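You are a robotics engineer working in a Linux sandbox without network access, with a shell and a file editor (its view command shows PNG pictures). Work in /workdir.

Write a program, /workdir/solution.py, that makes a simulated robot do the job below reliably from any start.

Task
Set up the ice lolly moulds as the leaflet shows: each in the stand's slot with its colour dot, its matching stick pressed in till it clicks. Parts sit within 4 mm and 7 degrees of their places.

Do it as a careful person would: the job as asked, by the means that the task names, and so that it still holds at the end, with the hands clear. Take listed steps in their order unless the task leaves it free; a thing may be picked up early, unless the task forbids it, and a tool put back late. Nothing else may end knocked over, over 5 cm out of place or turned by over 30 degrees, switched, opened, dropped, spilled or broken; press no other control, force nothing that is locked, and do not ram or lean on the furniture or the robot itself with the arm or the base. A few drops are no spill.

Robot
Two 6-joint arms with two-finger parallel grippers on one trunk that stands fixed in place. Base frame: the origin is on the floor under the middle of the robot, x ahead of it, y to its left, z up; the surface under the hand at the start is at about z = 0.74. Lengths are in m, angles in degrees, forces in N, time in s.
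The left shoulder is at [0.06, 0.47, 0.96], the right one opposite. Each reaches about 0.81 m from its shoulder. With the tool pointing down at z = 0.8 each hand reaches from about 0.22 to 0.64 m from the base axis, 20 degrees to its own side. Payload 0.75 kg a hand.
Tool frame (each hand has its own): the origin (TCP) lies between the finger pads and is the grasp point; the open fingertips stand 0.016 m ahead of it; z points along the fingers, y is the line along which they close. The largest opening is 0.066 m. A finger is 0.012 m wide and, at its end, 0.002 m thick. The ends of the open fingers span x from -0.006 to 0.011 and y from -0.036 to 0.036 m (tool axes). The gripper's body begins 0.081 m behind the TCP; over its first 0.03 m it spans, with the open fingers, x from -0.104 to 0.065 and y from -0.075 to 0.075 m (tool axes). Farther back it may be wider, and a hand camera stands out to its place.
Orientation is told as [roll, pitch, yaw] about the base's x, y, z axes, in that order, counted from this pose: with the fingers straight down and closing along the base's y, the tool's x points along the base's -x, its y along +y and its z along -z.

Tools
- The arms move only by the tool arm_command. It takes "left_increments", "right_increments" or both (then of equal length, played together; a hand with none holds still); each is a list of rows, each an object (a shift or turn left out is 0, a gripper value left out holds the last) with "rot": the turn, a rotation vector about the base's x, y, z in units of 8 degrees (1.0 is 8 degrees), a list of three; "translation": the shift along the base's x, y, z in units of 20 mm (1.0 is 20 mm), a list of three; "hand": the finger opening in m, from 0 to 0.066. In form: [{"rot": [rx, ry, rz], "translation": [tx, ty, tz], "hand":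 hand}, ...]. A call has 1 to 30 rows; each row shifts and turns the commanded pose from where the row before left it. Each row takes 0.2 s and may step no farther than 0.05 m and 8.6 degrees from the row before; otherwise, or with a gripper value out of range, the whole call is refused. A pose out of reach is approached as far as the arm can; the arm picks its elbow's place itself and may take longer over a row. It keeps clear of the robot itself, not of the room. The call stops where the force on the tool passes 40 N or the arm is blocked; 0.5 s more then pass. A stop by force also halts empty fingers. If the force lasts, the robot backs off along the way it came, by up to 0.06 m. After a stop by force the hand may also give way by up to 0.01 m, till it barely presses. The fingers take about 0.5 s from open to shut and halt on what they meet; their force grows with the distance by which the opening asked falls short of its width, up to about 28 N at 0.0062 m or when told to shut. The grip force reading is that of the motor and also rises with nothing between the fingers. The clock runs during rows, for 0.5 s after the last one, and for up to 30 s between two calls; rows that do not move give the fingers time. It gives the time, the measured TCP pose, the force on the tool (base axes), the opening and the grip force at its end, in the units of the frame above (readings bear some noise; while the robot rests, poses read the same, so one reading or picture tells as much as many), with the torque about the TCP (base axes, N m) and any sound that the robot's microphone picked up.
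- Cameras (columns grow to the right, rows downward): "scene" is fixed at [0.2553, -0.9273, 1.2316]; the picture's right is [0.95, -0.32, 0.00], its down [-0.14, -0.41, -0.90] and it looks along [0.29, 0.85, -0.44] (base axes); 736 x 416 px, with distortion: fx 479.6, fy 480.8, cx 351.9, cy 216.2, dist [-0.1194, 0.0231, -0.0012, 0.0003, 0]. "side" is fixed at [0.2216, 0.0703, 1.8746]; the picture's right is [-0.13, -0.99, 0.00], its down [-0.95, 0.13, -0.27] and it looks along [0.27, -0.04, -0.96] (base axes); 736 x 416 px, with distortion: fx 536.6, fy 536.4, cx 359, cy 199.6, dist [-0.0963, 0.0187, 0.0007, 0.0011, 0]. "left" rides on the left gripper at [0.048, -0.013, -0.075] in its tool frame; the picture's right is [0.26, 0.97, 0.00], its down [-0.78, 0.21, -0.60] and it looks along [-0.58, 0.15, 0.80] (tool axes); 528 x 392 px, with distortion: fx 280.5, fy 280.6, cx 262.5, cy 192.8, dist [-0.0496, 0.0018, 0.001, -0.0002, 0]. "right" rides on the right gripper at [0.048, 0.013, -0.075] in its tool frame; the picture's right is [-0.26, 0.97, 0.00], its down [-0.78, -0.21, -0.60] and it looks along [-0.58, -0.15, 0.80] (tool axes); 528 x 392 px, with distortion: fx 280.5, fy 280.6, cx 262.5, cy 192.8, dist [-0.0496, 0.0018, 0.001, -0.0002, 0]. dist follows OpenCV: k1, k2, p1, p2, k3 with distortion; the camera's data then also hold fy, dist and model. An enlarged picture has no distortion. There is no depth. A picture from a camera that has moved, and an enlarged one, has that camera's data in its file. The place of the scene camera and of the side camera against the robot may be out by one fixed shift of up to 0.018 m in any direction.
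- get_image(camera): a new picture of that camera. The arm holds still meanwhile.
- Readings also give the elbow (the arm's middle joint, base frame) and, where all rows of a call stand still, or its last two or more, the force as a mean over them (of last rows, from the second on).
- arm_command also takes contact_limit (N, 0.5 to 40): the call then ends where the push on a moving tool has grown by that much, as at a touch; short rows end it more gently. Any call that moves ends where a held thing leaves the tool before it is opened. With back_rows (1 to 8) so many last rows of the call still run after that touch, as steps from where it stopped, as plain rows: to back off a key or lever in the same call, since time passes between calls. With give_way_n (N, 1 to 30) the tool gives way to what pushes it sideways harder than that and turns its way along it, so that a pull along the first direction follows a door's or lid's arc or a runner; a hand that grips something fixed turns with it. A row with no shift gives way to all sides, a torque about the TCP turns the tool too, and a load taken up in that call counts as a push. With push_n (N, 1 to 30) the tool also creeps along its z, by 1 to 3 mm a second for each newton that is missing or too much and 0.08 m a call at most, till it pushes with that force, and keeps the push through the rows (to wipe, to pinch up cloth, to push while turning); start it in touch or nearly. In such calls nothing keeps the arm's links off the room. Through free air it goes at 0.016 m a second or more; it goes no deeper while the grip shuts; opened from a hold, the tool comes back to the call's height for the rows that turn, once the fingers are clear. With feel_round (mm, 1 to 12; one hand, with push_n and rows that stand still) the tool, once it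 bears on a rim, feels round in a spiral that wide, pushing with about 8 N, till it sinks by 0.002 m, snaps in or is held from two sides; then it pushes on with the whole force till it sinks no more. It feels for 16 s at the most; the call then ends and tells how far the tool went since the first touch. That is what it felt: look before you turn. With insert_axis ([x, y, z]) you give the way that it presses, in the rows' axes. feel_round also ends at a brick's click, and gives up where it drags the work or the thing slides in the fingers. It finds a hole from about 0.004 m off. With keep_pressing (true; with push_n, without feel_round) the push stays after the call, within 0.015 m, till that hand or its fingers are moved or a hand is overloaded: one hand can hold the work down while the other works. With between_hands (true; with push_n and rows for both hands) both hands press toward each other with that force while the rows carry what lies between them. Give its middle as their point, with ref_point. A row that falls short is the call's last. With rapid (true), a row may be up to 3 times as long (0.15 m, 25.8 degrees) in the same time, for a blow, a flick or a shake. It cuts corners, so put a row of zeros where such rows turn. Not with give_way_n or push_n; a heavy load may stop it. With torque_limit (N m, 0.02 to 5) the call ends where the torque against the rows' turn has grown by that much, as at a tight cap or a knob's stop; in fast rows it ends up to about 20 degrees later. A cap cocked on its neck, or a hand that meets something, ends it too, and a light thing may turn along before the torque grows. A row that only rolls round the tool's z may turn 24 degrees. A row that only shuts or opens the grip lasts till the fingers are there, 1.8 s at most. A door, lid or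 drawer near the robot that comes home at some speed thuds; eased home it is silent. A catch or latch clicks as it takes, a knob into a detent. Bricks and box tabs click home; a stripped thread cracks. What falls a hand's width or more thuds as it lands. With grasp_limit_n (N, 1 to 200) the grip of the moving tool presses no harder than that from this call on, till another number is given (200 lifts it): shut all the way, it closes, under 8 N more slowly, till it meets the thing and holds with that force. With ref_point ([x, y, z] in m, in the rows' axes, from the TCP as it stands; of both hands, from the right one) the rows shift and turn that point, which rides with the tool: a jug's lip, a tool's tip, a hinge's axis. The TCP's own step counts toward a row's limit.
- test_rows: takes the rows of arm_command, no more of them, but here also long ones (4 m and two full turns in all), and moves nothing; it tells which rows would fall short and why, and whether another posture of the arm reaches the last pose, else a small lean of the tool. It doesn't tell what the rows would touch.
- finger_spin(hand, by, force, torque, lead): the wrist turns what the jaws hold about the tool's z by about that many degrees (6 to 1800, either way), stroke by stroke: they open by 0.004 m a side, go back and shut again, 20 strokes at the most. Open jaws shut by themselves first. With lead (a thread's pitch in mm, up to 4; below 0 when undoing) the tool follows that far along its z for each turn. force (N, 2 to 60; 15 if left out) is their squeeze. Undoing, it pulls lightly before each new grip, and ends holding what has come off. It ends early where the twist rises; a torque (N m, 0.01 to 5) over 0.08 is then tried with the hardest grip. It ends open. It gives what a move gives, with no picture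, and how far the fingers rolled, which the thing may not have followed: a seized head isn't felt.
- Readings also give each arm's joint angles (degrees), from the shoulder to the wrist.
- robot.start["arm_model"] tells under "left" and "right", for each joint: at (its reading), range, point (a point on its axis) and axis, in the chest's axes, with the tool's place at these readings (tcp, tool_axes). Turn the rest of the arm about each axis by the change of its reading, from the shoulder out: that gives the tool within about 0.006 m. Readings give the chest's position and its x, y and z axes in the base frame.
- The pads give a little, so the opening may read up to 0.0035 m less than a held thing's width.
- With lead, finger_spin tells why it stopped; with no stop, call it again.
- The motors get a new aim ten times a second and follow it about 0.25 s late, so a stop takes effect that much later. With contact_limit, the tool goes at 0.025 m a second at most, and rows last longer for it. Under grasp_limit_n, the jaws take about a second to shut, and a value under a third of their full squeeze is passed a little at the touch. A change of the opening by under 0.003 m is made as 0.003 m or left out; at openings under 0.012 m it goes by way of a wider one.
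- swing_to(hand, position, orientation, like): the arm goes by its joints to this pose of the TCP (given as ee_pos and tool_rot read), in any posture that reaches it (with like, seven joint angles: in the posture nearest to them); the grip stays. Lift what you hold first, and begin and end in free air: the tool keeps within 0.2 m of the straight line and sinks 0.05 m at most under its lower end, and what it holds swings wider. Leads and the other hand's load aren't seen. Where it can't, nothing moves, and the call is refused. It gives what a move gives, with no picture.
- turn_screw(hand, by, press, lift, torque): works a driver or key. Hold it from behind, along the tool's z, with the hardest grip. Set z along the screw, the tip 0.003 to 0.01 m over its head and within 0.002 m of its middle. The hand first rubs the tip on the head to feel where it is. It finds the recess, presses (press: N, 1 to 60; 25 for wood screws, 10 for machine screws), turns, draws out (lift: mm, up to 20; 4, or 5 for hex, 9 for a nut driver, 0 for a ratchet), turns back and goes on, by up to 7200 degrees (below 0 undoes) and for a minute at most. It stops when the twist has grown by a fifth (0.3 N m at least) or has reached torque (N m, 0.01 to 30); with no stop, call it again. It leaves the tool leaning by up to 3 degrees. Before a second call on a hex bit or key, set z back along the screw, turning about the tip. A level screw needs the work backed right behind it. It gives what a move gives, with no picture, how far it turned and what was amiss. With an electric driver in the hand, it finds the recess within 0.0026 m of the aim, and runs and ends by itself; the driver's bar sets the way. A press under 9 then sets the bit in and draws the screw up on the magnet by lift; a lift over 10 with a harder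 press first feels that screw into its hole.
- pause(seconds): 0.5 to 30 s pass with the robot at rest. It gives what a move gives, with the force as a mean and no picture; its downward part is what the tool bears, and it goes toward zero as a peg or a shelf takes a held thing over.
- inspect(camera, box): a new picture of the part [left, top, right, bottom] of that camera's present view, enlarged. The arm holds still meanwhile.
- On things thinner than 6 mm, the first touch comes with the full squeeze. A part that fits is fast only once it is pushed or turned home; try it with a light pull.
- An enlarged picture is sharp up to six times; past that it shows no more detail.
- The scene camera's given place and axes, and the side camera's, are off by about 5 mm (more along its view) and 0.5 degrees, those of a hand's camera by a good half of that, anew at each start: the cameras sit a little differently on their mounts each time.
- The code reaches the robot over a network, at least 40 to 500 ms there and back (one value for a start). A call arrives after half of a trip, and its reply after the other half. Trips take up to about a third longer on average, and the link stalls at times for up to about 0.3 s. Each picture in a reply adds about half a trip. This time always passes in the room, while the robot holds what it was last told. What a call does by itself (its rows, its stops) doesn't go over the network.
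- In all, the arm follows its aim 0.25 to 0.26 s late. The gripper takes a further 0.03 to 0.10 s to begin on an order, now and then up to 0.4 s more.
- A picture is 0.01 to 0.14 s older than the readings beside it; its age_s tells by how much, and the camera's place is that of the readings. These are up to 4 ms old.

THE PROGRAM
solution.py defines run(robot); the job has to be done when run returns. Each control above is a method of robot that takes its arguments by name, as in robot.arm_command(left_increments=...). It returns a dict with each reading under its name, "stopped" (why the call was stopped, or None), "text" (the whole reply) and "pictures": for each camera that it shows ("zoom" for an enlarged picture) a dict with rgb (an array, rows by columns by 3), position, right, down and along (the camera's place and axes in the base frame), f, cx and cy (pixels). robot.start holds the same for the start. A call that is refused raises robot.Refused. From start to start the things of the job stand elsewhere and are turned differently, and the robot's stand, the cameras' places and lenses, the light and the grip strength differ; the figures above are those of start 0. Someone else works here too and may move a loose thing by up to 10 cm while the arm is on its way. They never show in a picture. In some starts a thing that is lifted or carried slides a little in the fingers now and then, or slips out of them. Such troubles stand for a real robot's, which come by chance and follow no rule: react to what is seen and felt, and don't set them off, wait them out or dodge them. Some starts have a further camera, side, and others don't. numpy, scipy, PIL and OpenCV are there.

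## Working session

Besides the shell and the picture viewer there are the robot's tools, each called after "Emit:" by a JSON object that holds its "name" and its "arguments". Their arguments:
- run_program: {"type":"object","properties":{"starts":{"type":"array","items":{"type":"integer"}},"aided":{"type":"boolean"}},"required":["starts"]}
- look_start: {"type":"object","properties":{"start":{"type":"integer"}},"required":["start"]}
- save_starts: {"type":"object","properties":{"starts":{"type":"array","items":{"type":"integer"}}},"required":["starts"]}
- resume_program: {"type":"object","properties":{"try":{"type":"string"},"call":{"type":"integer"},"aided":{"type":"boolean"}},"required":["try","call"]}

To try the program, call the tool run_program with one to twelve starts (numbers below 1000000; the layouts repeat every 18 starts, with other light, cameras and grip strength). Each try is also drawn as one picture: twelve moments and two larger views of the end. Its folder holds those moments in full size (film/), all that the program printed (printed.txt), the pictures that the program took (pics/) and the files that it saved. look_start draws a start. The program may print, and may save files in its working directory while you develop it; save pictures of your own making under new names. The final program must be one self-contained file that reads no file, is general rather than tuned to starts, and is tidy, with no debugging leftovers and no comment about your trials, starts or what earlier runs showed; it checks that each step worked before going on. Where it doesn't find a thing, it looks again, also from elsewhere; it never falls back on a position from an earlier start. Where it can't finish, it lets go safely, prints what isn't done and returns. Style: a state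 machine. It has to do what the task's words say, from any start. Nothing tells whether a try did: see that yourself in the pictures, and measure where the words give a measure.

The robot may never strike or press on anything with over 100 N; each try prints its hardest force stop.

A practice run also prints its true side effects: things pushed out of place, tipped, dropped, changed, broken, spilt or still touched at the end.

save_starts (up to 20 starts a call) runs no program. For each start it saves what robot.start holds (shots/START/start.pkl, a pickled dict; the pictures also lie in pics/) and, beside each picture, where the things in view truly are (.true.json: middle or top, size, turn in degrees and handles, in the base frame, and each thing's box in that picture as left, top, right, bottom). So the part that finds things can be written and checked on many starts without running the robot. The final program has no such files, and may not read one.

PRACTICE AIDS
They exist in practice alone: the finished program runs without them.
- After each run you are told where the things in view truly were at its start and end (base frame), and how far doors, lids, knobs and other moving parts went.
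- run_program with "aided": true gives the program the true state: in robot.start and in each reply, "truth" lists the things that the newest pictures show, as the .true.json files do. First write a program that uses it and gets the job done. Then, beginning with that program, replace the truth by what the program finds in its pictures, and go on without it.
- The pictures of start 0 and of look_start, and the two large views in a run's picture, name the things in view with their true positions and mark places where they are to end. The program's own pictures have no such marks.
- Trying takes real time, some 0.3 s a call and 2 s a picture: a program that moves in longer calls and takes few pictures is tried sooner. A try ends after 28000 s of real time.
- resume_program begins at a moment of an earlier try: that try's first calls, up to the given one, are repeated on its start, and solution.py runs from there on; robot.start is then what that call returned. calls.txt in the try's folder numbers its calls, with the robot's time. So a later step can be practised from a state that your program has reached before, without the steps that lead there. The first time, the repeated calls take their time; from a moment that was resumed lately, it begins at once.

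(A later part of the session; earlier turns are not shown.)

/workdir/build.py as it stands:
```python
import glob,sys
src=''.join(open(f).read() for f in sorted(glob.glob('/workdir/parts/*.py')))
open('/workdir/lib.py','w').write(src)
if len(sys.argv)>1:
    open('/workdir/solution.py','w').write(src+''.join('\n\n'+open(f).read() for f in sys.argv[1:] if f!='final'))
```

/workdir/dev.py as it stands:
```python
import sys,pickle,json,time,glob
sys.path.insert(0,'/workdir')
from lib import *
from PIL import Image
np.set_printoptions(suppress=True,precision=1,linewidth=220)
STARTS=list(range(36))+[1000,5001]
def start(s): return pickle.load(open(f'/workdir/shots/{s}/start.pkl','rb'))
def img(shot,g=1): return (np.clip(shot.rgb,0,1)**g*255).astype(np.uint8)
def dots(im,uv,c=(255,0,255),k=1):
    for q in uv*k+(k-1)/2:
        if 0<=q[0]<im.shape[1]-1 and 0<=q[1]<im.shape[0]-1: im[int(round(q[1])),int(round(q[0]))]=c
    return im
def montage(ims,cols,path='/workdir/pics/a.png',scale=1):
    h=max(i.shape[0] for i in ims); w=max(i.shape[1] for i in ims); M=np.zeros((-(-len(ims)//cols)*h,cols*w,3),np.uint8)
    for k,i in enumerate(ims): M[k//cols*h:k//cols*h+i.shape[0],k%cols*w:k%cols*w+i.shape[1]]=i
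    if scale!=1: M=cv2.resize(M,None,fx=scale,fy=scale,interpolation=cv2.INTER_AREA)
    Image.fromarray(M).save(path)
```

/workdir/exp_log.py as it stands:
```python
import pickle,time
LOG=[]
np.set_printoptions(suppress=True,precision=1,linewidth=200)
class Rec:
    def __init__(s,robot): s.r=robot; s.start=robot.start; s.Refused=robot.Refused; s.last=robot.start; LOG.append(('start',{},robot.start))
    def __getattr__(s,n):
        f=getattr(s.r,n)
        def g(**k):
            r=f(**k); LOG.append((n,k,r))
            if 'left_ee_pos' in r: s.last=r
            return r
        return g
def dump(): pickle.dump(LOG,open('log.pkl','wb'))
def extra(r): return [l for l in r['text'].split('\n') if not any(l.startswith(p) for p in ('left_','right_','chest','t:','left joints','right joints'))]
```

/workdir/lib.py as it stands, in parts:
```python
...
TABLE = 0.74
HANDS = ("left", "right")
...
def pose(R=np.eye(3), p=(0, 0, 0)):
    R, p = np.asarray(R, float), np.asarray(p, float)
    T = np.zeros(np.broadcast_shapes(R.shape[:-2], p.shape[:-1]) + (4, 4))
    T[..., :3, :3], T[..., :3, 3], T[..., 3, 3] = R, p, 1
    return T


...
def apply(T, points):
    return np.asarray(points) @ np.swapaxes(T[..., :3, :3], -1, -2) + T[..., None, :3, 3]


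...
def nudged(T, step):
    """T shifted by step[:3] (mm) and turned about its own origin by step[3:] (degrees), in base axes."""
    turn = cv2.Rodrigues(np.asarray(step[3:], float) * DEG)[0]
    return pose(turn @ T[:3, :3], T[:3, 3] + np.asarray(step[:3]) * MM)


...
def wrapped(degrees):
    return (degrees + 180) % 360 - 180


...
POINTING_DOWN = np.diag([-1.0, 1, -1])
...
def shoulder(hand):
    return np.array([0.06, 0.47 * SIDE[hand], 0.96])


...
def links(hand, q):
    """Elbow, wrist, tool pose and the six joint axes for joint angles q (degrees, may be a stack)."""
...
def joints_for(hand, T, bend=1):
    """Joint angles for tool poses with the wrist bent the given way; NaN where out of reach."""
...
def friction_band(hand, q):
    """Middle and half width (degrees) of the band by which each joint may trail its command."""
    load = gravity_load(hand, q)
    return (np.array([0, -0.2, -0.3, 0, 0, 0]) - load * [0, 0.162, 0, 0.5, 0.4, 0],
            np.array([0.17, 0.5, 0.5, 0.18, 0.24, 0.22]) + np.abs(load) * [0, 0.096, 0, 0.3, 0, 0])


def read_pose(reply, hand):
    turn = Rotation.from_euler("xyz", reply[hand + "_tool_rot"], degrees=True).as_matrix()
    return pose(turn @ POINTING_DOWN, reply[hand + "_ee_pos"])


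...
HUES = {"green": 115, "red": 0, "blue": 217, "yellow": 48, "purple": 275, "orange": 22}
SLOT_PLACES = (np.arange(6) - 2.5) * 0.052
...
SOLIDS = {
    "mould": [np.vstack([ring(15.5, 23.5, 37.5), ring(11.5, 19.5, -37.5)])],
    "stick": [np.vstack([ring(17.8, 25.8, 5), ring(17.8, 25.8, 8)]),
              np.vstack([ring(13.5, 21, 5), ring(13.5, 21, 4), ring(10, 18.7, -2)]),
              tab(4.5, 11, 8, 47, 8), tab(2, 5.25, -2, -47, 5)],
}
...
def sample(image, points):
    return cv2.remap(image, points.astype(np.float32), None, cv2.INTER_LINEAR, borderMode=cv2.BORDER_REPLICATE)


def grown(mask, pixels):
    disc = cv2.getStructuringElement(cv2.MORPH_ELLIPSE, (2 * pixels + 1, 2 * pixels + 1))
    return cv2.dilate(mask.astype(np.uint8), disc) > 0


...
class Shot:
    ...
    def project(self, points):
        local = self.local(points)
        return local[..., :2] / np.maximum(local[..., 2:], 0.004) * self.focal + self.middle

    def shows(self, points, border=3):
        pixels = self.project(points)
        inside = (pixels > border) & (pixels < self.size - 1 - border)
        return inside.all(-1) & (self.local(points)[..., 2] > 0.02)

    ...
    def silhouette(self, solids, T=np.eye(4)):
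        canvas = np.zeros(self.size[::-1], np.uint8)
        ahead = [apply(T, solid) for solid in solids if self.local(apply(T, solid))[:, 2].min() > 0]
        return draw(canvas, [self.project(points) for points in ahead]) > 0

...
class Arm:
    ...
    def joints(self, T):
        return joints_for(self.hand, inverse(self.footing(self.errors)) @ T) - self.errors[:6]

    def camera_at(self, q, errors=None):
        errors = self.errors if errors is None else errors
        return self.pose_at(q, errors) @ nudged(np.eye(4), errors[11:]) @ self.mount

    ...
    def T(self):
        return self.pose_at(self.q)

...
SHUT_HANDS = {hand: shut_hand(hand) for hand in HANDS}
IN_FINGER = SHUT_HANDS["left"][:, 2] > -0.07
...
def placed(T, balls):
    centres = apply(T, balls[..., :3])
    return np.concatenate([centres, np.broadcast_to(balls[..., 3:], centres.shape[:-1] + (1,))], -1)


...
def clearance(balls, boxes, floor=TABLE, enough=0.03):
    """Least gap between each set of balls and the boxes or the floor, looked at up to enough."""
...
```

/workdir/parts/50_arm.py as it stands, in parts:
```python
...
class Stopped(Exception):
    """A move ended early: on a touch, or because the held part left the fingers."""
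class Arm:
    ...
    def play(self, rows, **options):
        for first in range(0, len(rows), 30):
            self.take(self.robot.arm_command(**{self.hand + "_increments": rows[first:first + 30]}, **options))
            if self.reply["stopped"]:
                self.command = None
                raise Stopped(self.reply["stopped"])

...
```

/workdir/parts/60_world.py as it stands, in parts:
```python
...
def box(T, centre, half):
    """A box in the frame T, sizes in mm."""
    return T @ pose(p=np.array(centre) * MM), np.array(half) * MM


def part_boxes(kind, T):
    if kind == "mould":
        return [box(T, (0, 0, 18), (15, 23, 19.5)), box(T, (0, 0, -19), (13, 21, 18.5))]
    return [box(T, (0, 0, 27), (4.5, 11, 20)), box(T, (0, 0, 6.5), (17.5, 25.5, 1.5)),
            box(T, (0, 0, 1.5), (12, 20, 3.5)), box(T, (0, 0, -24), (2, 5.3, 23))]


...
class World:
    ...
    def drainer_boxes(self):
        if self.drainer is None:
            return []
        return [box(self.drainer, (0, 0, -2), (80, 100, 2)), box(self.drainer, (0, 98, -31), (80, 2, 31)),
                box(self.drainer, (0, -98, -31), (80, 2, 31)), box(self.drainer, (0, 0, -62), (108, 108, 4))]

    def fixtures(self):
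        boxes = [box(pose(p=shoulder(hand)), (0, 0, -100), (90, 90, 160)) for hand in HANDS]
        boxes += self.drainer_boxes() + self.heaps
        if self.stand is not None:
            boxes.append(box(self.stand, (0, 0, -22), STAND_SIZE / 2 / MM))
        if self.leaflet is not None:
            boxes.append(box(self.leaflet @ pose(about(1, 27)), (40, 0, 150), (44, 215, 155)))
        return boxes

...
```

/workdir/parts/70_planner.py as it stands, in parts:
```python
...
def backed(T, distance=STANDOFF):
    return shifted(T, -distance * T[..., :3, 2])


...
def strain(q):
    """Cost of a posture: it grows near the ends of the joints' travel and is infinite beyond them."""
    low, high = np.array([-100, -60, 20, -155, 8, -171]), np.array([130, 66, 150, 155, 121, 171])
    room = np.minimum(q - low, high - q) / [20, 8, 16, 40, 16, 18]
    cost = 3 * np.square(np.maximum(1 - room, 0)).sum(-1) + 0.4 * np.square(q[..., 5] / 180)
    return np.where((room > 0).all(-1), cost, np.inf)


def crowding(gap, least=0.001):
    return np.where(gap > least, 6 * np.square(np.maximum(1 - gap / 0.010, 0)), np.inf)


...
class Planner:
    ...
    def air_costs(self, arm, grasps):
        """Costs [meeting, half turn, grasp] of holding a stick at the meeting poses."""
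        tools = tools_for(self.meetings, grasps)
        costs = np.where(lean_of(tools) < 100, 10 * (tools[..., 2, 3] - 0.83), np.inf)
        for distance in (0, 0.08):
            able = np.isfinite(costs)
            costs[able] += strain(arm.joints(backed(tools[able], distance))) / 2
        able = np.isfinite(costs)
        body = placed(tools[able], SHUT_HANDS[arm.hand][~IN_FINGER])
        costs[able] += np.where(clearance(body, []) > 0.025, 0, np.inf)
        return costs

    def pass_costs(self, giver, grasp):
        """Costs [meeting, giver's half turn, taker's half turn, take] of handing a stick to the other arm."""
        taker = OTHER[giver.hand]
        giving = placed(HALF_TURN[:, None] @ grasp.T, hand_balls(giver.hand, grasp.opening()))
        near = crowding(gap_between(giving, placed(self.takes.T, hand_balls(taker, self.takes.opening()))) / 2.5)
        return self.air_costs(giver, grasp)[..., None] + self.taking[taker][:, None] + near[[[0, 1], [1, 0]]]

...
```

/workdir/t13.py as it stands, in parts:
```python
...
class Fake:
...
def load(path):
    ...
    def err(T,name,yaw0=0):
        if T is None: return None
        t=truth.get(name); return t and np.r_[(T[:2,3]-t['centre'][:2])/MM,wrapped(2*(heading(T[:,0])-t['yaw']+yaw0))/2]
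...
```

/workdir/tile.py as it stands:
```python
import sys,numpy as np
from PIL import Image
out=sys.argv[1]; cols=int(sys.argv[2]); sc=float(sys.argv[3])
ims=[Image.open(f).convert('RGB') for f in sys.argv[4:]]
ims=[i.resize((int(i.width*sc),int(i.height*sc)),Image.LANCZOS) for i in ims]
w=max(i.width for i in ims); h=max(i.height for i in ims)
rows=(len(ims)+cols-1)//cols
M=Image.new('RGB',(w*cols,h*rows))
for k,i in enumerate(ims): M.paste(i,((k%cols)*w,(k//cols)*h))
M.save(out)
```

Emit:
{"name": "run_program", "arguments": {"starts": [0]}}

```text
start 0: the program crashed; ended at 8 s after 5 calls; force stops 0; side effects: none; picture: runs/017_start0/film.png
truly, at the start (base frame, m): lolly stand middle [0.493, -0.052, 0.762], turned -91.0 degrees; red lolly mould middle [0.463, 0.357, 0.785], turned -90.0 degrees; orange lolly mould middle [0.474, 0.241, 0.785], turned -135.0 degrees; yellow lolly mould middle [0.549, 0.421, 0.777], turned -172.0 degrees; green lolly mould middle [0.701, 0.262, 0.754], turned 180.0 degrees; blue lolly mould middle [0.29, 0.108, 0.777], turned 174.0 degrees; purple lolly mould middle [0.565, 0.305, 0.785], turned 1.0 degrees; red lolly stick middle [0.398, -0.21, 0.76], turned -54.0 degrees; orange lolly stick middle [0.679, -0.333, 0.759], turned 162.0 degrees; yellow lolly stick middle [0.44, -0.354, 0.768], turned 1.0 degrees; green lolly stick middle [0.681, -0.425, 0.759], turned -148.0 degrees; blue lolly stick middle [0.398, -0.445, 0.759], turned 22.0 degrees; purple lolly stick middle [0.58, -0.202, 0.76], turned 37.0 degrees; square white board middle [0.545, 0.25, 0.744], turned -90.0 degrees; grey drainer middle [0.539, -0.353, 0.771], turned -91.0 degrees
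truly, at the end (base frame, m): lolly stand middle [0.493, -0.052, 0.762], turned -91.0 degrees; red lolly mould middle [0.463, 0.357, 0.785], turned -90.0 degrees; orange lolly mould middle [0.474, 0.241, 0.785], turned -135.0 degrees; yellow lolly mould middle [0.549, 0.421, 0.777], turned -172.0 degrees; green lolly mould middle [0.701, 0.262, 0.754], turned 180.0 degrees; blue lolly mould middle [0.29, 0.108, 0.777], turned 174.0 degrees; purple lolly mould middle [0.565, 0.305, 0.785], turned 1.0 degrees; red lolly stick middle [0.398, -0.21, 0.76], turned -54.0 degrees; orange lolly stick middle [0.679, -0.333, 0.759], turned 162.0 degrees; yellow lolly stick middle [0.44, -0.354, 0.768], turned 1.0 degrees; green lolly stick middle [0.681, -0.425, 0.759], turned -148.0 degrees; blue lolly stick middle [0.398, -0.445, 0.759], turned 22.0 degrees; purple lolly stick middle [0.58, -0.202, 0.76], turned 37.0 degrees; grey drainer middle [0.539, -0.353, 0.771], turned -91.0 degrees; white cake box right side middle [0.368, 0.599, 0.741], turned to -0.0 degrees (shut 90.0, open 0.0); white cake box right front ear middle [0.261, 0.599, 0.741], turned to -0.0 degrees (shut 90.0, open 0.0)
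truly, parts that move: white cake box right side turns from 90 (shut) to 0 (open) degrees: -0 at the start, -0 to -0 on the way, -0 at the end; white cake box right front ear turns from 90 (shut) to 0 (open) degrees: -0 at the start, -0 to -0 on the way, -0 at the end
Traceback (most recent call last):
  File "solution.py", line 1461, in run
    zs=np.arange(.9,.755,-.005); p=probe(R,L,[pose(aim(-90,0),(x,y+.05,1))]+[pose(aim(-90,0),(x,y,z)) for z in zs]); print(x,y,p and (round(zs[p[0]-1],3),p[1:]))
                                   ~~~~~^^^^^^^^^^^^^^^^^^^^^^^^^^^^^^^^^^^^^^^^^^^^^^^^^^^^^^^^^^^^^^^^^^^^^^^^^^^
  File "solution.py", line 1454, in probe
    r=R.test_rows(**{arm.hand+'_increments':[row(a,b) for a,b in zip(Ts,Ts[1:])]})
  File "solution.py", line 1441, in g
    r=f(**k); LOG.append((n,k,r))
Refused: the rows must be a list of 1 to 30 entries
```

```bash
cd /workdir; sed -i 's/np.arange(.9,.755,-.005)/np.arange(.895,.755,-.005)/' exp9.py; python build.py exp_log.py exp9.py
```

```text
(no output)
```

Emit:
{"name": "run_program", "arguments": {"starts": [0], "aided": true}}

```text
start 0: the program ran to its end; ended at 58 s after 74 calls; force stops 0; side effects: none; picture: runs/018_start0/film.png
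truly, at the start (base frame, m): lolly stand middle [0.493, -0.052, 0.762], turned -91.0 degrees; red lolly mould middle [0.463, 0.357, 0.785], turned -90.0 degrees; orange lolly mould middle [0.474, 0.241, 0.785], turned -135.0 degrees; yellow lolly mould middle [0.549, 0.421, 0.777], turned -172.0 degrees; green lolly mould middle [0.701, 0.262, 0.754], turned 180.0 degrees; blue lolly mould middle [0.29, 0.108, 0.777], turned 174.0 degrees; purple lolly mould middle [0.565, 0.305, 0.785], turned 1.0 degrees; red lolly stick middle [0.398, -0.21, 0.76], turned -54.0 degrees; orange lolly stick middle [0.679, -0.333, 0.759], turned 162.0 degrees; yellow lolly stick middle [0.44, -0.354, 0.768], turned 1.0 degrees; green lolly stick middle [0.681, -0.425, 0.759], turned -148.0 degrees; blue lolly stick middle [0.398, -0.445, 0.759], turned 22.0 degrees; purple lolly stick middle [0.58, -0.202, 0.76], turned 37.0 degrees; square white board middle [0.545, 0.25, 0.744], turned -90.0 degrees; grey drainer middle [0.539, -0.353, 0.771], turned -91.0 degrees
truly, at the end (base frame, m): lolly stand middle [0.493, -0.052, 0.762], turned -91.0 degrees; red lolly mould middle [0.463, 0.357, 0.785], turned -90.0 degrees; orange lolly mould middle [0.474, 0.241, 0.785], turned -135.0 degrees; yellow lolly mould middle [0.549, 0.421, 0.777], turned -172.0 degrees; green lolly mould middle [0.701, 0.262, 0.754], turned 180.0 degrees; blue lolly mould middle [0.29, 0.108, 0.777], turned 174.0 degrees; purple lolly mould middle [0.565, 0.305, 0.785], turned 1.0 degrees; red lolly stick middle [0.398, -0.21, 0.76], turned -54.0 degrees; orange lolly stick middle [0.679, -0.333, 0.759], turned 162.0 degrees; yellow lolly stick middle [0.44, -0.354, 0.768], turned 1.0 degrees;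 green lolly stick middle [0.681, -0.425, 0.759], turned -148.0 degrees; blue lolly stick middle [0.398, -0.445, 0.759], turned 22.0 degrees; purple lolly stick middle [0.58, -0.202, 0.76], turned 37.0 degrees; square white board middle [0.545, 0.25, 0.744], turned -90.0 degrees; white cake box right side middle [0.368, 0.599, 0.741], turned to -0.0 degrees (shut 90.0, open 0.0); white cake box right front ear middle [0.261, 0.599, 0.741], turned to -0.0 degrees (shut 90.0, open 0.0)
truly, parts that move: white cake box right side turns from 90 (shut) to 0 (open) degrees: -0 at the start, -0 to -0 on the way, -0 at the end; white cake box right front ear turns from 90 (shut) to 0 (open) degrees: -0 at the start, -0 to -0 on the way, -0 at the end
0 0.1 (np.float64(0.845), ("ld meet the robot's body", 0.008))
0.1 0 (np.float64(0.845), ("ld meet the robot's body", 0.008))
0.1 0.2 (np.float64(0.845), ("ld meet the robot's body", 0.008))
0.17 0.1 (np.float64(0.845), ("ld meet the robot's body", 0.008))
0.2 0.1 (np.float64(0.845), ("ld meet the robot's body", 0.008))
0.22 0.1 (np.float64(0.825), ("ld meet the robot's body", 0.008))
0.24 0.1 (np.float64(0.76), ("ld meet the robot's body", 0.004))
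0.2 0.3 (np.float64(0.845), ("ld meet the robot's body", 0.008))
giver lean [130.] ['50:free', '49:free', '52:free', '51:free', '51:d90 g128 body', '50:free', '49:free', '49:free', '48:free', '48:free', '52:free', '51:free', '51:free', '51:free', '51:free']
giver lean [120.] ['46:free', '46:free', '46:free']
giver lean [110.] ['50:free', '50:free', '49:free', '49:free', '49:free', '46:free', '46:free', '46:free', '46:free', '50:free', '49:free', '49:free', '48:free', '46:free', '46:free', '46:free', '46:free', '46:free']
giver lean [90.] ['45:free', '45:free', '27:free', '28:free', '28:free', '29:free', '30:free', '45:free', '44:free', '21:free', '27:free', '26:free', '25:free', '23:free', '22:free']
giver lean [100.] ['35:free', '35:free', '35:free']
```

```bash
cd /workdir; python - <<'EOF'
p='parts/60_world.py'; s=open(p).read()
s=s.replace('''        boxes += self.drainer_boxes() + self.heaps
''','''        boxes += [BENCH] + self.drainer_boxes() + self.heaps
''')
s=s.replace('''def part_boxes(kind, T):''','''BENCH = box(np.eye(4), (0, 0, 700), (244, 800, 146))


def part_boxes(kind, T):''')
open(p,'w').write(s)
p='parts/50_arm.py'; s=open(p).read()
s=s.replace('''            if self.reply["stopped"]:
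                self.command = None
                raise Stopped(self.reply["stopped"])''','''            if self.reply["stopped"] or "out of reach" in self.reply["text"]:
                self.command = None
                raise Stopped(self.reply["stopped"] or "a pose was out of reach")''')
open(p,'w').write(s)
EOF
python build.py exp_log.py exp8.py
```

```text
(no output)
```

Emit:
{"name": "run_program", "arguments": {"starts": [0], "aided": true}}

```text
start 0: the program crashed; ended at 151 s after 69 calls; force stops 0; side effects: lolly stick red is still touched; picture: runs/019_start0/film.png
truly, at the start (base frame, m): lolly stand middle [0.493, -0.052, 0.762], turned -91.0 degrees; red lolly mould middle [0.463, 0.357, 0.785], turned -90.0 degrees; orange lolly mould middle [0.474, 0.241, 0.785], turned -135.0 degrees; yellow lolly mould middle [0.549, 0.421, 0.777], turned -172.0 degrees; green lolly mould middle [0.701, 0.262, 0.754], turned 180.0 degrees; blue lolly mould middle [0.29, 0.108, 0.777], turned 174.0 degrees; purple lolly mould middle [0.565, 0.305, 0.785], turned 1.0 degrees; red lolly stick middle [0.398, -0.21, 0.76], turned -54.0 degrees; orange lolly stick middle [0.679, -0.333, 0.759], turned 162.0 degrees; yellow lolly stick middle [0.44, -0.354, 0.768], turned 1.0 degrees; green lolly stick middle [0.681, -0.425, 0.759], turned -148.0 degrees; blue lolly stick middle [0.398, -0.445, 0.759], turned 22.0 degrees; purple lolly stick middle [0.58, -0.202, 0.76], turned 37.0 degrees; square white board middle [0.545, 0.25, 0.744], turned -90.0 degrees; grey drainer middle [0.539, -0.353, 0.771], turned -91.0 degrees
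truly, at the end (base frame, m): lolly stand middle [0.493, -0.052, 0.762], turned -91.0 degrees; red lolly mould middle [0.495, 0.026, 0.784], turned -91.0 degrees; orange lolly mould middle [0.474, 0.241, 0.785], turned -135.0 degrees; yellow lolly mould middle [0.549, 0.421, 0.777], turned -172.0 degrees; green lolly mould middle [0.701, 0.262, 0.754], turned 180.0 degrees; blue lolly mould middle [0.29, 0.108, 0.777], turned 174.0 degrees; purple lolly mould middle [0.565, 0.305, 0.785], turned 1.0 degrees; red lolly stick middle [0.312, 0.084, 0.869], turned -94.0 degrees; orange lolly stick middle [0.679, -0.333, 0.759], turned 162.0 degrees; yellow lolly stick middle [0.44, -0.354, 0.768], turned 1.0 degrees; green lolly stick middle [0.681, -0.425, 0.759], turned -148.0 degrees; blue lolly stick middle [0.398, -0.445, 0.759], turned 22.0 degrees; purple lolly stick middle [0.58, -0.202, 0.76], turned 37.0 degrees; square white board middle [0.545, 0.25, 0.744], turned -90.0 degrees
truly, parts that move: white cake box right lid wing turns from 90 (shut) to 0 (open) degrees: 0 at the start, 0 to 0 on the way, 0 at the end; white cake box right back ear turns from 90 (shut) to 0 (open) degrees: 0 at the start, 0 to 0 on the way, 0 at the end; white cake box right side turns from 90 (shut) to 0 (open) degrees: -0 at the start, -0 to -0 on the way, -0 at the end; white cake box right front ear turns from 90 (shut) to 0 (open) degrees: -0 at the start, -0 to -0 on the way, -0 at the end
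stand [493.7 -51.5 784. ] (array([493., -52., 762.]), 0, -91.0)
   sighted red mould [ 0.3 -0.1  4.3 -0.3  0.7  1.1] 0.97 153 8806
pick red mould left top 0.3 [461.  359.1 785.7] (array([463., 357., 785.]), 0, -90.0)
   err [ 0.7 -0.   0.9  0.2 -0.4  0.3]
   err [ 0.7 -0.   0.9  0.2 -0.4  0.3]
   grip F [-5.9, 2.6, 1.0] open 0.0291 12.6 []
   lift F [0.2, -0.5, -5.3] open 0.0291 12.3 []
   in hand red mould [-0.6  0.3 -0.3  1.4 -0.3 -0.2] 0.96 160 16951
    [460.3 358.8 836.9] (array([463., 357., 836.]), 2, -90.0)
seat cost [inf 0.2]
   in hand red mould [-1.1  0.5 -2.3 -1.  -0.8  0.3] 0.95 148 17265
   stand views 1 [ 0.1  0.3 -2.6 -1.1  0.8 -0.1]
   down F [2.7, -5.1, 9.8] open 0.0286 13.3 []
   err [-0.5  0.5  0.7  0.4 -0.3  0.1]
   sighted red mould [-1.8  0.6  1.7  0.   2.7  0.3] 0.98 42 7985
   seated [492.5  27.3 785.7] (array([495.,  26., 784.]), 0, -91.0)
   sighted red stick [0.6 0.7 1.  0.2 1.2 0.4] 0.98 140 7550
pick red stick right blade 1.8 [ 400.4 -209.5  759.6] (array([ 398., -210.,  760.]), 109, -54.0)
   err [-1.  -1.2  0.6 -0.3 -0.  -0.1]
   err [ 0.4 -0.4  0.1  0.1 -0.1 -0.1]
   grip F [-2.5, -1.8, 3.2] open 0.0101 16.2 []
   lift F [0.3, -0.8, -4.5] open 0.0101 16.4 []
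   in hand red stick [-1.9 -1.3 -0.3  1.   0.3  0.3] 0.93 152 14845
    [ 401.5 -208.1  810.8] (array([ 400., -208.,  811.]), 109, -54.0)
pass 1.635649359217062 [0.3 0.1 0.9] 19.999999999999993
Traceback (most recent call last):
  File "solution.py", line 1497, in run
    nav.travel(taker,backed(take(),.08),opening=.03); rep('taker far',taker); print('   err',difference(taker.T,backed(take(),.08)))
    ~~~~~~~~~~^^^^^^^^^^^^^^^^^^^^^^^^^^^^^^^^^^^^^^
  File "solution.py", line 1318, in travel
    arm.follow(self.route(arm, goal), **options)
    ~~~~~~~~~~^^^^^^^^^^^^^^^^^^^^^^^^^^^^^^^^^^
  File "solution.py", line 626, in follow
    self.play(rows + [{}], **options)
    ~~~~~~~~~^^^^^^^^^^^^^^^^^^^^^^^^
  File "solution.py", line 612, in play
    raise Stopped(self.reply["stopped"] or "a pose was out of reach")
<run_path>.Stopped: a pose was out of reach
```

```bash
cd /workdir; python - <<'EOF'
p='parts/70_planner.py'; s=open(p).read()
old=s[s.index('        for distance in (0, 0.08):'):s.index('    def pass_costs')]
new='''        for way in (tools, backed(tools, 0.08)):
            able = np.isfinite(costs)
            costs[able] += strain(arm.joints(way[able])) / 2
            able = np.isfinite(costs)
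            body = placed(way[able], SHUT_HANDS[arm.hand][~IN_FINGER])
            costs[able] += crowding(clearance(body, [BENCH], TABLE + 0.02) / 2)
        return costs

'''
s=s.replace(old,new)
open(p,'w').write(s)
EOF
python build.py exp_log.py exp8.py
```

```text
(no output)
```

Emit:
{"name": "run_program", "arguments": {"starts": [0], "aided": true}}

```text
start 0: the program ran to its end; ended at 214 s after 114 calls; force stops 0; side effects: none; picture: runs/020_start0/film.png
truly, at the start (base frame, m): lolly stand middle [0.493, -0.052, 0.762], turned -91.0 degrees; red lolly mould middle [0.463, 0.357, 0.785], turned -90.0 degrees; orange lolly mould middle [0.474, 0.241, 0.785], turned -135.0 degrees; yellow lolly mould middle [0.549, 0.421, 0.777], turned -172.0 degrees; green lolly mould middle [0.701, 0.262, 0.754], turned 180.0 degrees; blue lolly mould middle [0.29, 0.108, 0.777], turned 174.0 degrees; purple lolly mould middle [0.565, 0.305, 0.785], turned 1.0 degrees; red lolly stick middle [0.398, -0.21, 0.76], turned -54.0 degrees; orange lolly stick middle [0.679, -0.333, 0.759], turned 162.0 degrees; yellow lolly stick middle [0.44, -0.354, 0.768], turned 1.0 degrees; green lolly stick middle [0.681, -0.425, 0.759], turned -148.0 degrees; blue lolly stick middle [0.398, -0.445, 0.759], turned 22.0 degrees; purple lolly stick middle [0.58, -0.202, 0.76], turned 37.0 degrees; square white board middle [0.545, 0.25, 0.744], turned -90.0 degrees; grey drainer middle [0.539, -0.353, 0.771], turned -91.0 degrees
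truly, at the end (base frame, m): lolly stand middle [0.494, -0.053, 0.762], turned -91.0 degrees; red lolly mould middle [0.494, 0.026, 0.788], turned -91.0 degrees; orange lolly mould middle [0.474, 0.241, 0.785], turned -135.0 degrees; yellow lolly mould middle [0.549, 0.421, 0.777], turned -172.0 degrees; green lolly mould middle [0.701, 0.262, 0.754], turned 180.0 degrees; blue lolly mould middle [0.29, 0.108, 0.777], turned 174.0 degrees; purple lolly mould middle [0.565, 0.305, 0.785], turned 1.0 degrees; red lolly stick middle [0.488, 0.026, 0.82], turned 90.0 degrees; orange lolly stick middle [0.679, -0.333, 0.759], turned 162.0 degrees; yellow lolly stick middle [0.44, -0.354, 0.768], turned 1.0 degrees; green lolly stick middle [0.681, -0.425, 0.759], turned -148.0 degrees; blue lolly stick middle [0.398, -0.445, 0.759], turned 22.0 degrees; purple lolly stick middle [0.58, -0.202, 0.76], turned 37.0 degrees; square white board middle [0.545, 0.25, 0.744], turned -90.0 degrees; lolly leaflet middle [0.791, -0.057, 0.873], turned -86.0 degrees; grey drainer middle [0.539, -0.353, 0.771], turned -91.0 degrees
truly, parts that move: white cake box right lid wing turns from 90 (shut) to 0 (open) degrees: 0 at the start, 0 to 0 on the way, 0 at the end; white cake box right back ear turns from 90 (shut) to 0 (open) degrees: 0 at the start, 0 to 0 on the way, 0 at the end; white cake box right side turns from 90 (shut) to 0 (open) degrees: -0 at the start, -0 to -0 on the way, -0 at the end; white cake box right front ear turns from 90 (shut) to 0 (open) degrees: -0 at the start, -0 to -0 on the way, -0 at the end
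open 0.0101 17.7 []
   lift F [-0.6, -0.5, -5.3] open 0.0101 17.4 []
   in hand red stick [-1.2  0.4  0.1  0.4  0.2 -0.4] 0.93 149 14958
    [ 399.6 -210.6  809.5] (array([ 398., -210.,  810.]), 109, -53.0)
pass 1.6518297848397303 [0.3 0.  0.9] 19.999999999999993
   taker far F [-0.1, 7.4, 1.6] open 0.03 0.1 []
   err [ 0.4  0.2  0.6  0.  -0.2 -0.2]
   in hand red stick [ 2.1 -1.6  0.1 -0.6  1.1  1.3] 0.96 76 4627
   in hand red stick [-0.3 -0.5  0.   0.1 -0.1  0.1] 0.96 95 7085
   taker in F [-0.8, 7.0, 1.2] open 0.0238 0.0 []
   err [ 0.  -0.1  1.3  0.2 -0.1 -0.1]
   taker grip F [-1.2, 10.2, 0.9] open 0.009 27.9 []
   giver off F [-0.3, 5.6, 0.4] open 0.009 28.2 []
   in hand red stick [ 2.9  2.8  1.6 -1.2  1.4  1.1] 0.97 74 6547
   in hand red stick [-1.4 -0.9 -1.7  2.4 -0.9 -0.8] 0.95 115 10132
seat cost [0.8 inf]
   in hand red stick [-0.4  0.1  0.2 -0.1 -0.8  0.4] 0.89 94 10448
   stand views 0 [ 0.1 -0.   0.1 -0.2  0.8  0.4]
    [494.8  26.3 830.6] (array([496.,  26., 830.]), 1, 90.0) calls 94
   press 0 [ 1.2 -1.  13.4 -0.  -0.1 -0.1] F [2.2, -1.0, 2.5] open 0.009 28.2 []
   press 1 [ 0.3 -0.   8.   0.2  0.  -0. ] F [2.1, -4.4, 2.6] open 0.009 28.1 []
   press 2 [ 0.5 -0.2  7.7  0.1 -0.1  0. ] F [-0.3, -0.1, 2.1] open 0.009 27.8 []
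   press 3 [ 0.8 -0.6  5.6 -0.  -0.2  0. ] F [1.3, -1.2, 2.4] open 0.009 27.9 []
   press 4 [ 0.9 -0.7  3.4 -0.1 -0.3  0.1] F [1.1, -1.0, 2.8] open 0.009 28.3 []
   press 5 [ 0.8 -1.1  1.  -0.1 -0.4 -0. ] F [1.6, -4.4, 8.2] open 0.009 28.1 ['heard: snap']
   press 6 [ 0.9 -1.4  0.8 -0.  -0.5 -0.1] F [1.4, -4.8, 13.2] open 0.009 27.8 []
   press 7 [ 0.6 -1.8  0.7 -0.1 -0.7 -0.1] F [1.8, -6.0, 14.4] open 0.009 28.2 []
   press 8 [ 0.7 -2.1  0.6 -0.2 -0.8 -0.1] F [-0.5, -3.4, 15.9] open 0.009 27.6 []
   press 9 [ 1.1 -2.5  0.6 -0.3 -1.  -0.2] F [-1.0, -4.1, 18.4] open 0.009 27.6 []
   press 10 [ 1.2 -2.6  0.6 -0.5 -1.1 -0.1] F [-1.2, -4.2, 19.1] open 0.009 27.8 []
   press 11 [ 1.4 -2.8  0.7 -0.6 -1.3 -0.1] F [-4.4, 1.0, 19.4] open 0.009 28.1 []
   press 12 [ 2.7 -3.1  0.8 -0.8 -1.6 -0.2] F [-4.6, 2.3, 21.4] open 0.009 27.5 []
   press 13 [ 3.1 -3.4  0.8 -0.8 -1.7 -0.2] F [-6.6, 3.7, 21.7] open 0.009 28.4 []
   press 14 [ 3.9 -3.5  1.  -1.  -2.1 -0.2] F [-3.5, -0.2, 24.8] open 0.009 27.8 []
   press 15 [ 5.3 -3.9  1.  -1.1 -2.5 -0.4] F [-2.1, -0.7, 26.7] open 0.009 28.2 []
(array([500.,  23., 818.]), 4, 90.0) (array([498.,  24., 786.]), 4, -91.0)
(array([488.,  26., 820.]), 11, 90.0) (array([494.,  26., 788.]), 11, -91.0)
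```

```bash
cd /workdir; cat > t18.py <<'EOF'
from dev import *
log=pickle.load(open('runs/020_start0/log.pkl','rb'))
for i,(n,k,r) in list(enumerate(log))[97:]:
    if 'left_ee_pos' in r and (i<102 or i>106): print(i,n,np.array(r['left_ee_pos'])*1e3,r['left_tool_rot'],r['left_contact_force'],r.get('left_mean force'),r['left_opening'],r['left_joint angles'],np.array([x.get('translation',[0,0,0]) for x in k['left_increments']]).sum(0)*20)
print(log[100][2]['text'])
EOF
python t18.py; cd runs/020_start0/pics; F=$(ls *_left.png | tail -7; ls *_right.png | tail -1); python ../../../tile.py /workdir/pics/a.png 4 0.7 $F
```

```text
97 arm_command [491.1  14.9 864.1] [2.8, -22.5, -5.2] [1.3, -1.2, 2.4] [0.42, -1.16, 2.37] 0.009 [52.3, 55.4, 0.0, 40.9, -19.3, 71.1, 51.9] [ 0.  0. -3.]
98 arm_command [491.1  14.8 861.9] [2.7, -22.6, -5.1] [1.1, -1.0, 2.8] [0.98, -1.46, 2.95] 0.009 [52.3, 55.4, 0.0, 41.2, -19.3, 70.6, 52.1] [ 0.  0. -3.]
99 arm_command [491.   14.3 859.5] [2.7, -22.7, -5.3] [1.6, -4.4, 8.2] [1.91, -4.31, 7.6] 0.009 [52.4, 55.5, 0.0, 41.6, -19.5, 70.1, 52.2] [ 0.  0. -3.]
100 arm_command [491.   14.  859.3] [2.8, -22.8, -5.4] [1.4, -4.8, 13.2] [1.85, -5.99, 12.25] 0.009 [52.4, 55.5, 0.0, 41.7, -19.7, 70.0, 52.2] [ 0.  0. -3.]
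101 arm_command [490.7  13.5 859.3] [2.7, -23.0, -5.4] [1.8, -6.0, 14.4] [1.61, -6.13, 15.13] 0.009 [52.4, 55.4, 0.0, 41.9, -19.7, 69.8, 52.3] [ 0.  0. -3.]
107 arm_command [493.   11.7 859.5] [2.0, -24.1, -5.3] [-6.6, 3.7, 21.7] [-6.46, 3.99, 21.67] 0.009 [52.5, 55.0, 0.0, 43.0, -20.4, 68.0, 53.0] [ 0.  0. -3.]
108 arm_command [493.8  11.5 859.7] [1.8, -24.5, -5.3] [-3.5, -0.2, 24.8] [-3.06, -0.3, 25.3] 0.009 [52.5, 54.8, 0.0, 43.4, -20.6, 67.3, 53.1] [ 0.  0. -3.]
109 arm_command [495.1  11.  859.8] [1.7, -24.9, -5.4] [-2.1, -0.7, 26.7] [-3.05, -0.53, 27.18] 0.009 [52.5, 54.8, 0.0, 43.6, -20.9, 66.8, 53.2] [ 0.  0. -3.]
111 arm_command [500.5  10.7 859.5] [0.9, -25.9, -5.1] [-4.5, 3.1, 32.0] [-3.29, 2.32, 31.21] 0.0092 [52.1, 54.7, 0.0, 44.0, -21.3, 65.2, 53.4] [  0.2   0.  -14.6]
112 arm_command [497.6  10.6 848.5] [1.1, -25.3, -5.1] [-7.5, 7.1, 23.8] [-4.31, 3.1, 25.51] 0.0232 [52.3, 55.4, 0.0, 44.7, -21.1, 64.5, 53.9] [0 0 0]
113 arm_command [479.6  14.3 850.8] [1.0, -25.5, -5.1] [8.6, -10.1, -0.7] [9.04, -10.34, -0.57] 0.0224 [53.5, 50.8, 0.0, 53.3, -22.4, 61.1, 57.0] [-14.7  -4.6  60.2]
t: 197.3
left_ee_pos: [0.491, 0.014, 0.8593]
left_tool_rot: [2.8, -22.8, -5.4]
left_contact_force: [1.4, -4.8, 13.2]
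left_mean force: [1.85, -5.99, 12.25]
left_moment: [0.25, 0.28, 0.1]
left_opening: 0.009
left_finger_force: 27.8
left_joint angles: [52.4, 55.5, 0.0, 41.7, -19.7, 70.0, 52.2]
left_elbow: [0.231, 0.2469, 1.081]
right_ee_pos: [0.3249, -0.4001, 1.0453]
right_tool_rot: [0.3, -18.7, 22.2]
right_contact_force: [2.3, 0.8, -0.9]
right_mean force: [2.34, 1.2, -0.65]
right_moment: [0.04, 0.03, 0.03]
right_opening: 0.026
right_finger_force: 0.0
right_joint angles: [12.3, -28.1, 0.0, 121.6, 3.7, 68.2, -10.9]
right_elbow: [-0.0272, -0.4889, 1.253]
left joints allow a turn about the tool's z of: [220.0, -120.0]
chest position: [-0.0003, -0.0001, 0.9599]
chest axes: [[1.0, 0.0, 0.0003], [0.0, 1.0, 0.0], [-0.0003, 0.0, 1.0]]
```

View /workdir/pics/a.png

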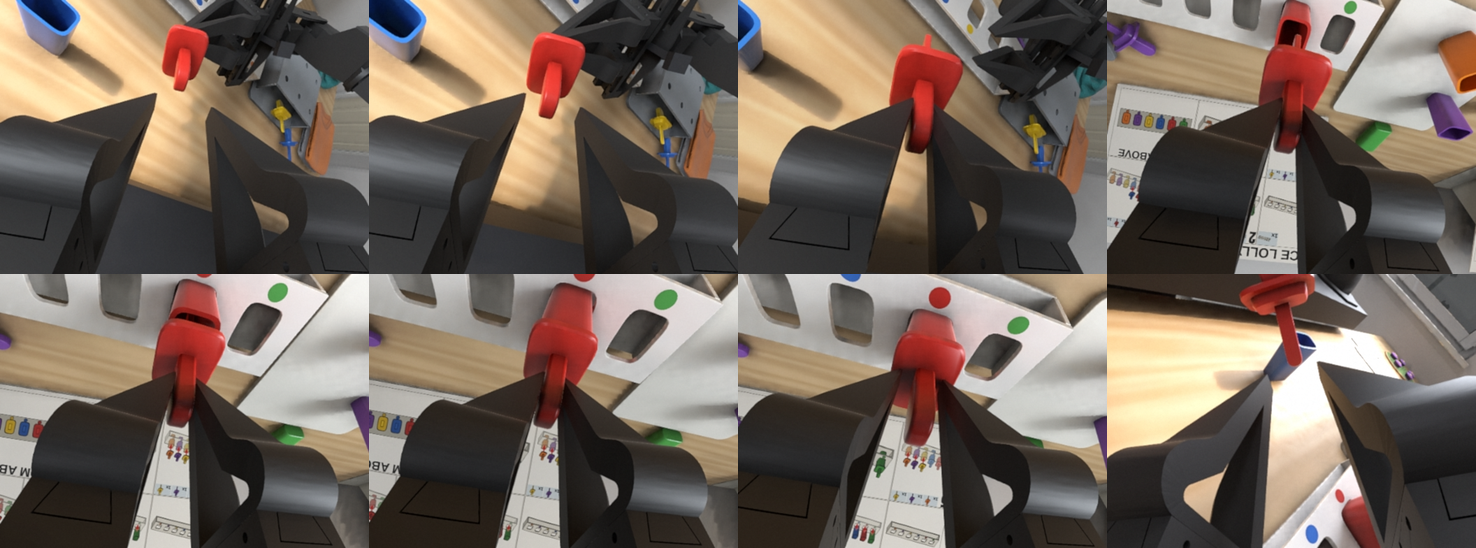

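```bash
cd /workdir; cat > t18.py <<'EOF'
from dev import *
from t13 import Fake
log=pickle.load(open('runs/020_start0/log.pkl','rb')); h='left'; cmd=None
for i,(n,k,r) in enumerate(log):
    if n=='swing_to' and k['hand']==h: cmd=pose(Rotation.from_euler('xyz',k['orientation'],degrees=True).as_matrix()@POINTING_DOWN,k['position'])
    if n=='arm_command' and h+'_increments' in k:
        for row in k[h+'_increments']: cmd=nudged(cmd,np.r_[np.array(row.get('translation',[0,0,0]))*20,np.array(row.get('rot',[0,0,0]))*8])
        if 95<i<113:
            q=joints_for(h,read_pose(r,h)); qc=joints_for(h,cmd); e,wr,T,ax=links(h,q); F=np.array(r[h+'_mean force']); M=np.array(r[h+'_moment'])
            org=(shoulder(h),shoulder(h),e,wr,wr,wr); tau=np.array([np.dot(a,np.cross(T[:3,3]-o,F)+M) for a,o in zip(ax,org)])
            mid,half=friction_band(h,q); d=q+mid-qc
            print(i,'dq',np.round(d,2).tolist(),'tau',np.round(tau,2).tolist(),'c',np.round(d/tau,2).tolist())
EOF
python t18.py
```

```text
96 dq [-0.01, -1.24, -0.35, 0.24, 0.42, -0.28] tau [-0.29, -0.95, -0.39, -0.16, 0.2, -0.04] c [0.04, 1.3, 0.89, -1.53, 2.16, 6.87]
97 dq [-0.0, -1.23, -0.52, 0.24, 0.44, -0.32] tau [0.25, -1.38, -0.86, -0.02, -0.11, 0.0] c [-0.02, 0.89, 0.61, -12.67, -3.89, -114.63]
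98 dq [0.01, -1.36, -0.4, 0.2, 0.34, -0.2] tau [0.1, -1.83, -1.21, -0.12, -0.26, 0.03] c [0.1, 0.74, 0.33, -1.67, -1.31, -7.9]
99 dq [0.06, -1.41, -0.38, 0.16, 0.27, -0.34] tau [0.92, -4.92, -3.34, -0.26, -0.93, -0.02] c [0.06, 0.29, 0.12, -0.61, -0.29, 21.83]
100 dq [0.11, -1.47, -0.78, 0.08, 0.7, -0.49] tau [1.64, -7.87, -5.14, -0.35, -1.31, -0.01] c [0.07, 0.19, 0.15, -0.22, -0.53, 55.59]
101 dq [0.19, -1.78, -0.71, -0.01, 0.74, -0.46] tau [1.81, -9.54, -6.0, -0.45, -1.31, -0.04] c [0.11, 0.19, 0.12, 0.03, -0.57, 10.94]
102 dq [0.2, -1.98, -0.84, 0.01, 0.93, -0.56] tau [1.77, -9.74, -5.59, -0.44, -0.71, -0.07] c [0.11, 0.2, 0.15, -0.03, -1.31, 8.06]
103 dq [0.22, -2.18, -0.99, -0.05, 1.06, -0.63] tau [1.87, -10.88, -6.04, -0.47, -0.56, -0.02] c [0.12, 0.2, 0.16, 0.1, -1.88, 32.66]
104 dq [0.24, -2.57, -0.75, -0.09, 0.96, -0.54] tau [1.85, -11.44, -6.26, -0.57, -0.52, -0.06] c [0.13, 0.22, 0.12, 0.16, -1.84, 8.36]
105 dq [0.26, -2.88, -0.7, -0.17, 1.01, -0.57] tau [1.53, -11.25, -5.35, -0.6, 0.39, -0.09] c [0.17, 0.26, 0.13, 0.28, 2.6, 6.04]
106 dq [0.21, -3.09, -0.83, -0.23, 0.97, -0.69] tau [1.02, -11.66, -5.29, -0.79, 0.7, -0.1] c [0.21, 0.27, 0.16, 0.3, 1.4, 6.73]
107 dq [0.22, -3.18, -1.22, -0.25, 1.36, -0.82] tau [1.1, -12.18, -5.24, -0.8, 1.04, -0.1] c [0.2, 0.26, 0.23, 0.31, 1.31, 8.45]
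108 dq [0.21, -3.6, -0.9, -0.45, 1.06, -0.77] tau [1.38, -15.02, -7.75, -1.11, -0.19, -0.08] c [0.16, 0.24, 0.12, 0.4, -5.61, 9.08]
109 dq [0.2, -3.79, -1.03, -0.66, 0.99, -0.88] tau [1.52, -16.25, -8.47, -1.21, -0.35, -0.12] c [0.13, 0.23, 0.12, 0.54, -2.79, 7.38]
111 dq [0.05, -4.89, -1.28, -1.38, 1.05, -0.8] tau [0.39, -18.62, -9.42, -1.82, -0.11, -0.17] c [0.13, 0.26, 0.14, 0.76, -9.2, 4.81]
112 dq [0.19, -4.29, -0.49, -1.25, 0.33, -0.28] tau [0.64, -15.3, -7.52, -1.49, -0.06, -0.14] c [0.3, 0.28, 0.07, 0.84, -5.99, 1.97]
```

```bash
cd /workdir; cat > t19.py <<'EOF'
from dev import *
from t13 import load
def white(shots):
    px=[]
    for s in shots:
        rgb=cv2.blur(s.rgb,(5,5))[::3,::3].reshape(-1,3); ok=(rgb.max(1)<.96)&(rgb.min(1)>.55*rgb.max(1))&(rgb.min(1)>.35); px.append(rgb[ok])
    px=np.vstack(px); top=px[px.min(1)>np.percentile(px.min(1),80)]; w=np.median(top/top[:,1:2],0); return w
for path in sorted(glob.glob('runs/01[123]_start*/log.pkl')):
    arms,shots,truth=load(path); w,err=pickle.load(open(f'worlds/{int(path[14:16])%18}.pkl','rb'))
    for h in HANDS:
        arms[h].errors=err[h]; ss=[s for s in shots if s.arm.hand==h]; out=[]; W=white(ss); st=[]
        for s in ss:
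            s.T=s.arm.camera_at(s.q); P=apply(w.stand,np.c_[SLOT_PLACES[:5]+.026,np.zeros((5,2))]); P=P[s.shows(P)]
            if len(P): v=sample(s.rgb,s.project(P)[None])[0]; st+=[x/x[1] for x in v if x.min()>.35]
        for c in HUES:
            px=[]
            for s in ss:
                for kind in SOLIDS:
                    T=w.parts[kind,c].T
                    if T is not None and s.shows(T[:3,3],20):
                        m=~grown(~s.silhouette(SOLIDS[kind],T),2)&(s.saturation>.4)&(s.value>.2); px.append(s.rgb[m])
            px=np.vstack(px)[None]
            f=lambda p: np.median(wrapped(cv2.cvtColor(p.astype(np.float32),cv2.COLOR_RGB2HSV)[0,:,0]-HUES[c]))
            out.append(f'{f(px):3.0f}>{f(px/np.median(st,0)):3.0f}')
        print(path[14:16],h[0],np.round(W[[0,2]],2).tolist(),(np.median(st,0)[[0,2]]*100).round(),' '.join(out),f'{np.median([s.wood_saturation for s in ss]):.2f}')
EOF
python t19.py 2>&1 | sed 's/0\.\([0-9][0-9]\)[0-9]*/.\1/g; s/1\.\([0-9][0-9]\)[0-9]*/1.\1/g'
```

```text
18 l [1.01, .97] [102.  97.]   2>  4   4>  3   1>  2  -5> -4  -1> -4   1>  1 .35
18 r [1.01, .95] [102.  97.]  -1>  2   4>  3   1>  2  -1> -0  -1> -4   3>  4 .37
19 l [1.05, .92] [106.  93.] -20>-15   5>  4   1>  3  -4> -1  14>  2   1>  2 .42
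19 r [1.04, .93] [102.  96.]  -7> -4   3>  3   0>  1  -2> -1   0> -4   5>  5 .39
20 l [.98, 1.02] [ 99. 100.]   3>  2   1>  1   2>  2  -2> -3 -10> -9   2>  2 .27
20 r [.98, 1.00] [ 97. 103.]   7>  4   2>  2   2>  1   1> -1  -8> -3   5>  4 .29
21 l [1.03, .91] [104.  91.]  -5>  1   5>  4  -0>  2  -3> -1   1> -8   4>  4 .42
21 r [1.05, .93] [105.  94.] -11> -6   4>  2   1>  2  -4> -1   4> -5   2>  3 .42
22 l [1.04, .97] [100. 100.]  -8> -8   4>  4  -1> -1  -4> -4   1>  0   4>  4 .37
22 r [1.03, .95] [102.  97.]  -2>  1   4>  3   2>  3  -4> -3  -1> -5   4>  5 .38
23 l [1.07, .93] [107.  95.] -23>-17   4>  3   2>  2  -7> -3 111>113   2>  4 .41
23 r [1.03, .97] [103.  99.]  -2>  0   3>  3   2>  1  -4> -2  -0> -3   2>  3 .38
24 l [1.03, .94] [103.  97.]  -2>  1   4>  3   2>  2  -6> -4   7>  1  -0>  0 .39
24 r [1.02, .97] [102.  98.]  -0>  2   3>  3   1>  2  -3> -2   0> -3   3>  4 .38
25 l [1.08, .94] [108.  95.]  -4>  3   7>  7   3>  3  -9> -6   5> -5   0>  2 .40
25 r [1.01, .97] [100.  98.]  -0>  1   4>  3   2>  3  -1> -1  -3> -4   3>  3 .36
26 l [1.01, .98] [101. 100.]  -9> -8   6>  6   1>  1  -2> -1  10>  9   3>  4 .35
26 r [.94, 1.01] [ 93. 104.]   9>  2   1>  2   2>  2   2> -2 -13> -6   6>  4 .27
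27 l [1.00, .97] [101.  97.]  -2>  1   7>  6   2>  2  -2> -1  -2> -5   6>  7 .36
27 r [1.02, .95] [102.  97.]  -1>  1   4>  3   2>  2  -2> -1   0> -4   4>  4 .38
28 l [1.07, .89] [100. 100.]  -8> -8   6>  6  -2> -2  -5> -5  16> 16   5>  5 .42
28 r [1.09, .87] [107.  89.]  -8>  1   5>  3  -0>  2  -4> -1  12> -4   3>  4 .44
29 l [1.01, .98] [101.  99.] -10> -9   6>  6   1>  2  -5> -4   4>  2   2>  3 .36
29 r [1.01, .97] [101.  98.]  -4> -2   3>  3   2>  2  -1> -0  -3> -5   5>  5 .35
30 l [1.10, .91] [109.  92.] -11> -2   5>  3   0>  1  -6> -2  13> -2   4>  6 .43
30 r [1.10, .92] [109.  92.]  -7>  1   4>  3   3>  3  -5>  0  12> -3   2>  4 .44
31 l [1.01, .95] [102.  97.]  -6> -3   3>  2   1>  2  -4> -3  -2> -5   4>  4 .37
31 r [1.02, .99] [ 99. 102.]   5>  3   2>  3   2>  2  -0> -0  -6> -5   2>  3 .34
32 l [1.02, .95] [102.  98.]  -5> -3   4>  4   1>  2  -3> -3   7>  3   4>  4 .37
32 r [1.07, .95] [104.  97.]  -3>  1   3>  2   2>  2  -4> -1   4> -2   5>  7 .38
33 l [1.03, .93] [104.  94.] -18>-15   6>  5   1>  2  -9> -7  11>  1   2>  3 .40
33 r [1.02, .93] [101.  95.]  -1>  1   4>  3   1>  2  -1> -1   4> -0   4>  4 .38
34 l [1.05, .93] [105.  95.] -19>-15   4>  4   2>  3  -6> -3  15>  5   3>  5 .44
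34 r [1.04, .93] [104.  94.]  -3>  3   5>  4  -0>  1  -2>  0   1> -6   4>  5 .41
35 l [1.02, .93] [103.  95.] -13>-10   6>  5  -0>  1  -7> -6   1> -5   1>  1 .38
35 r [1.02, .93] [105.  94.]  -3>  2   4>  4   1>  2  -4> -1   1> -7   1>  2 .41
```

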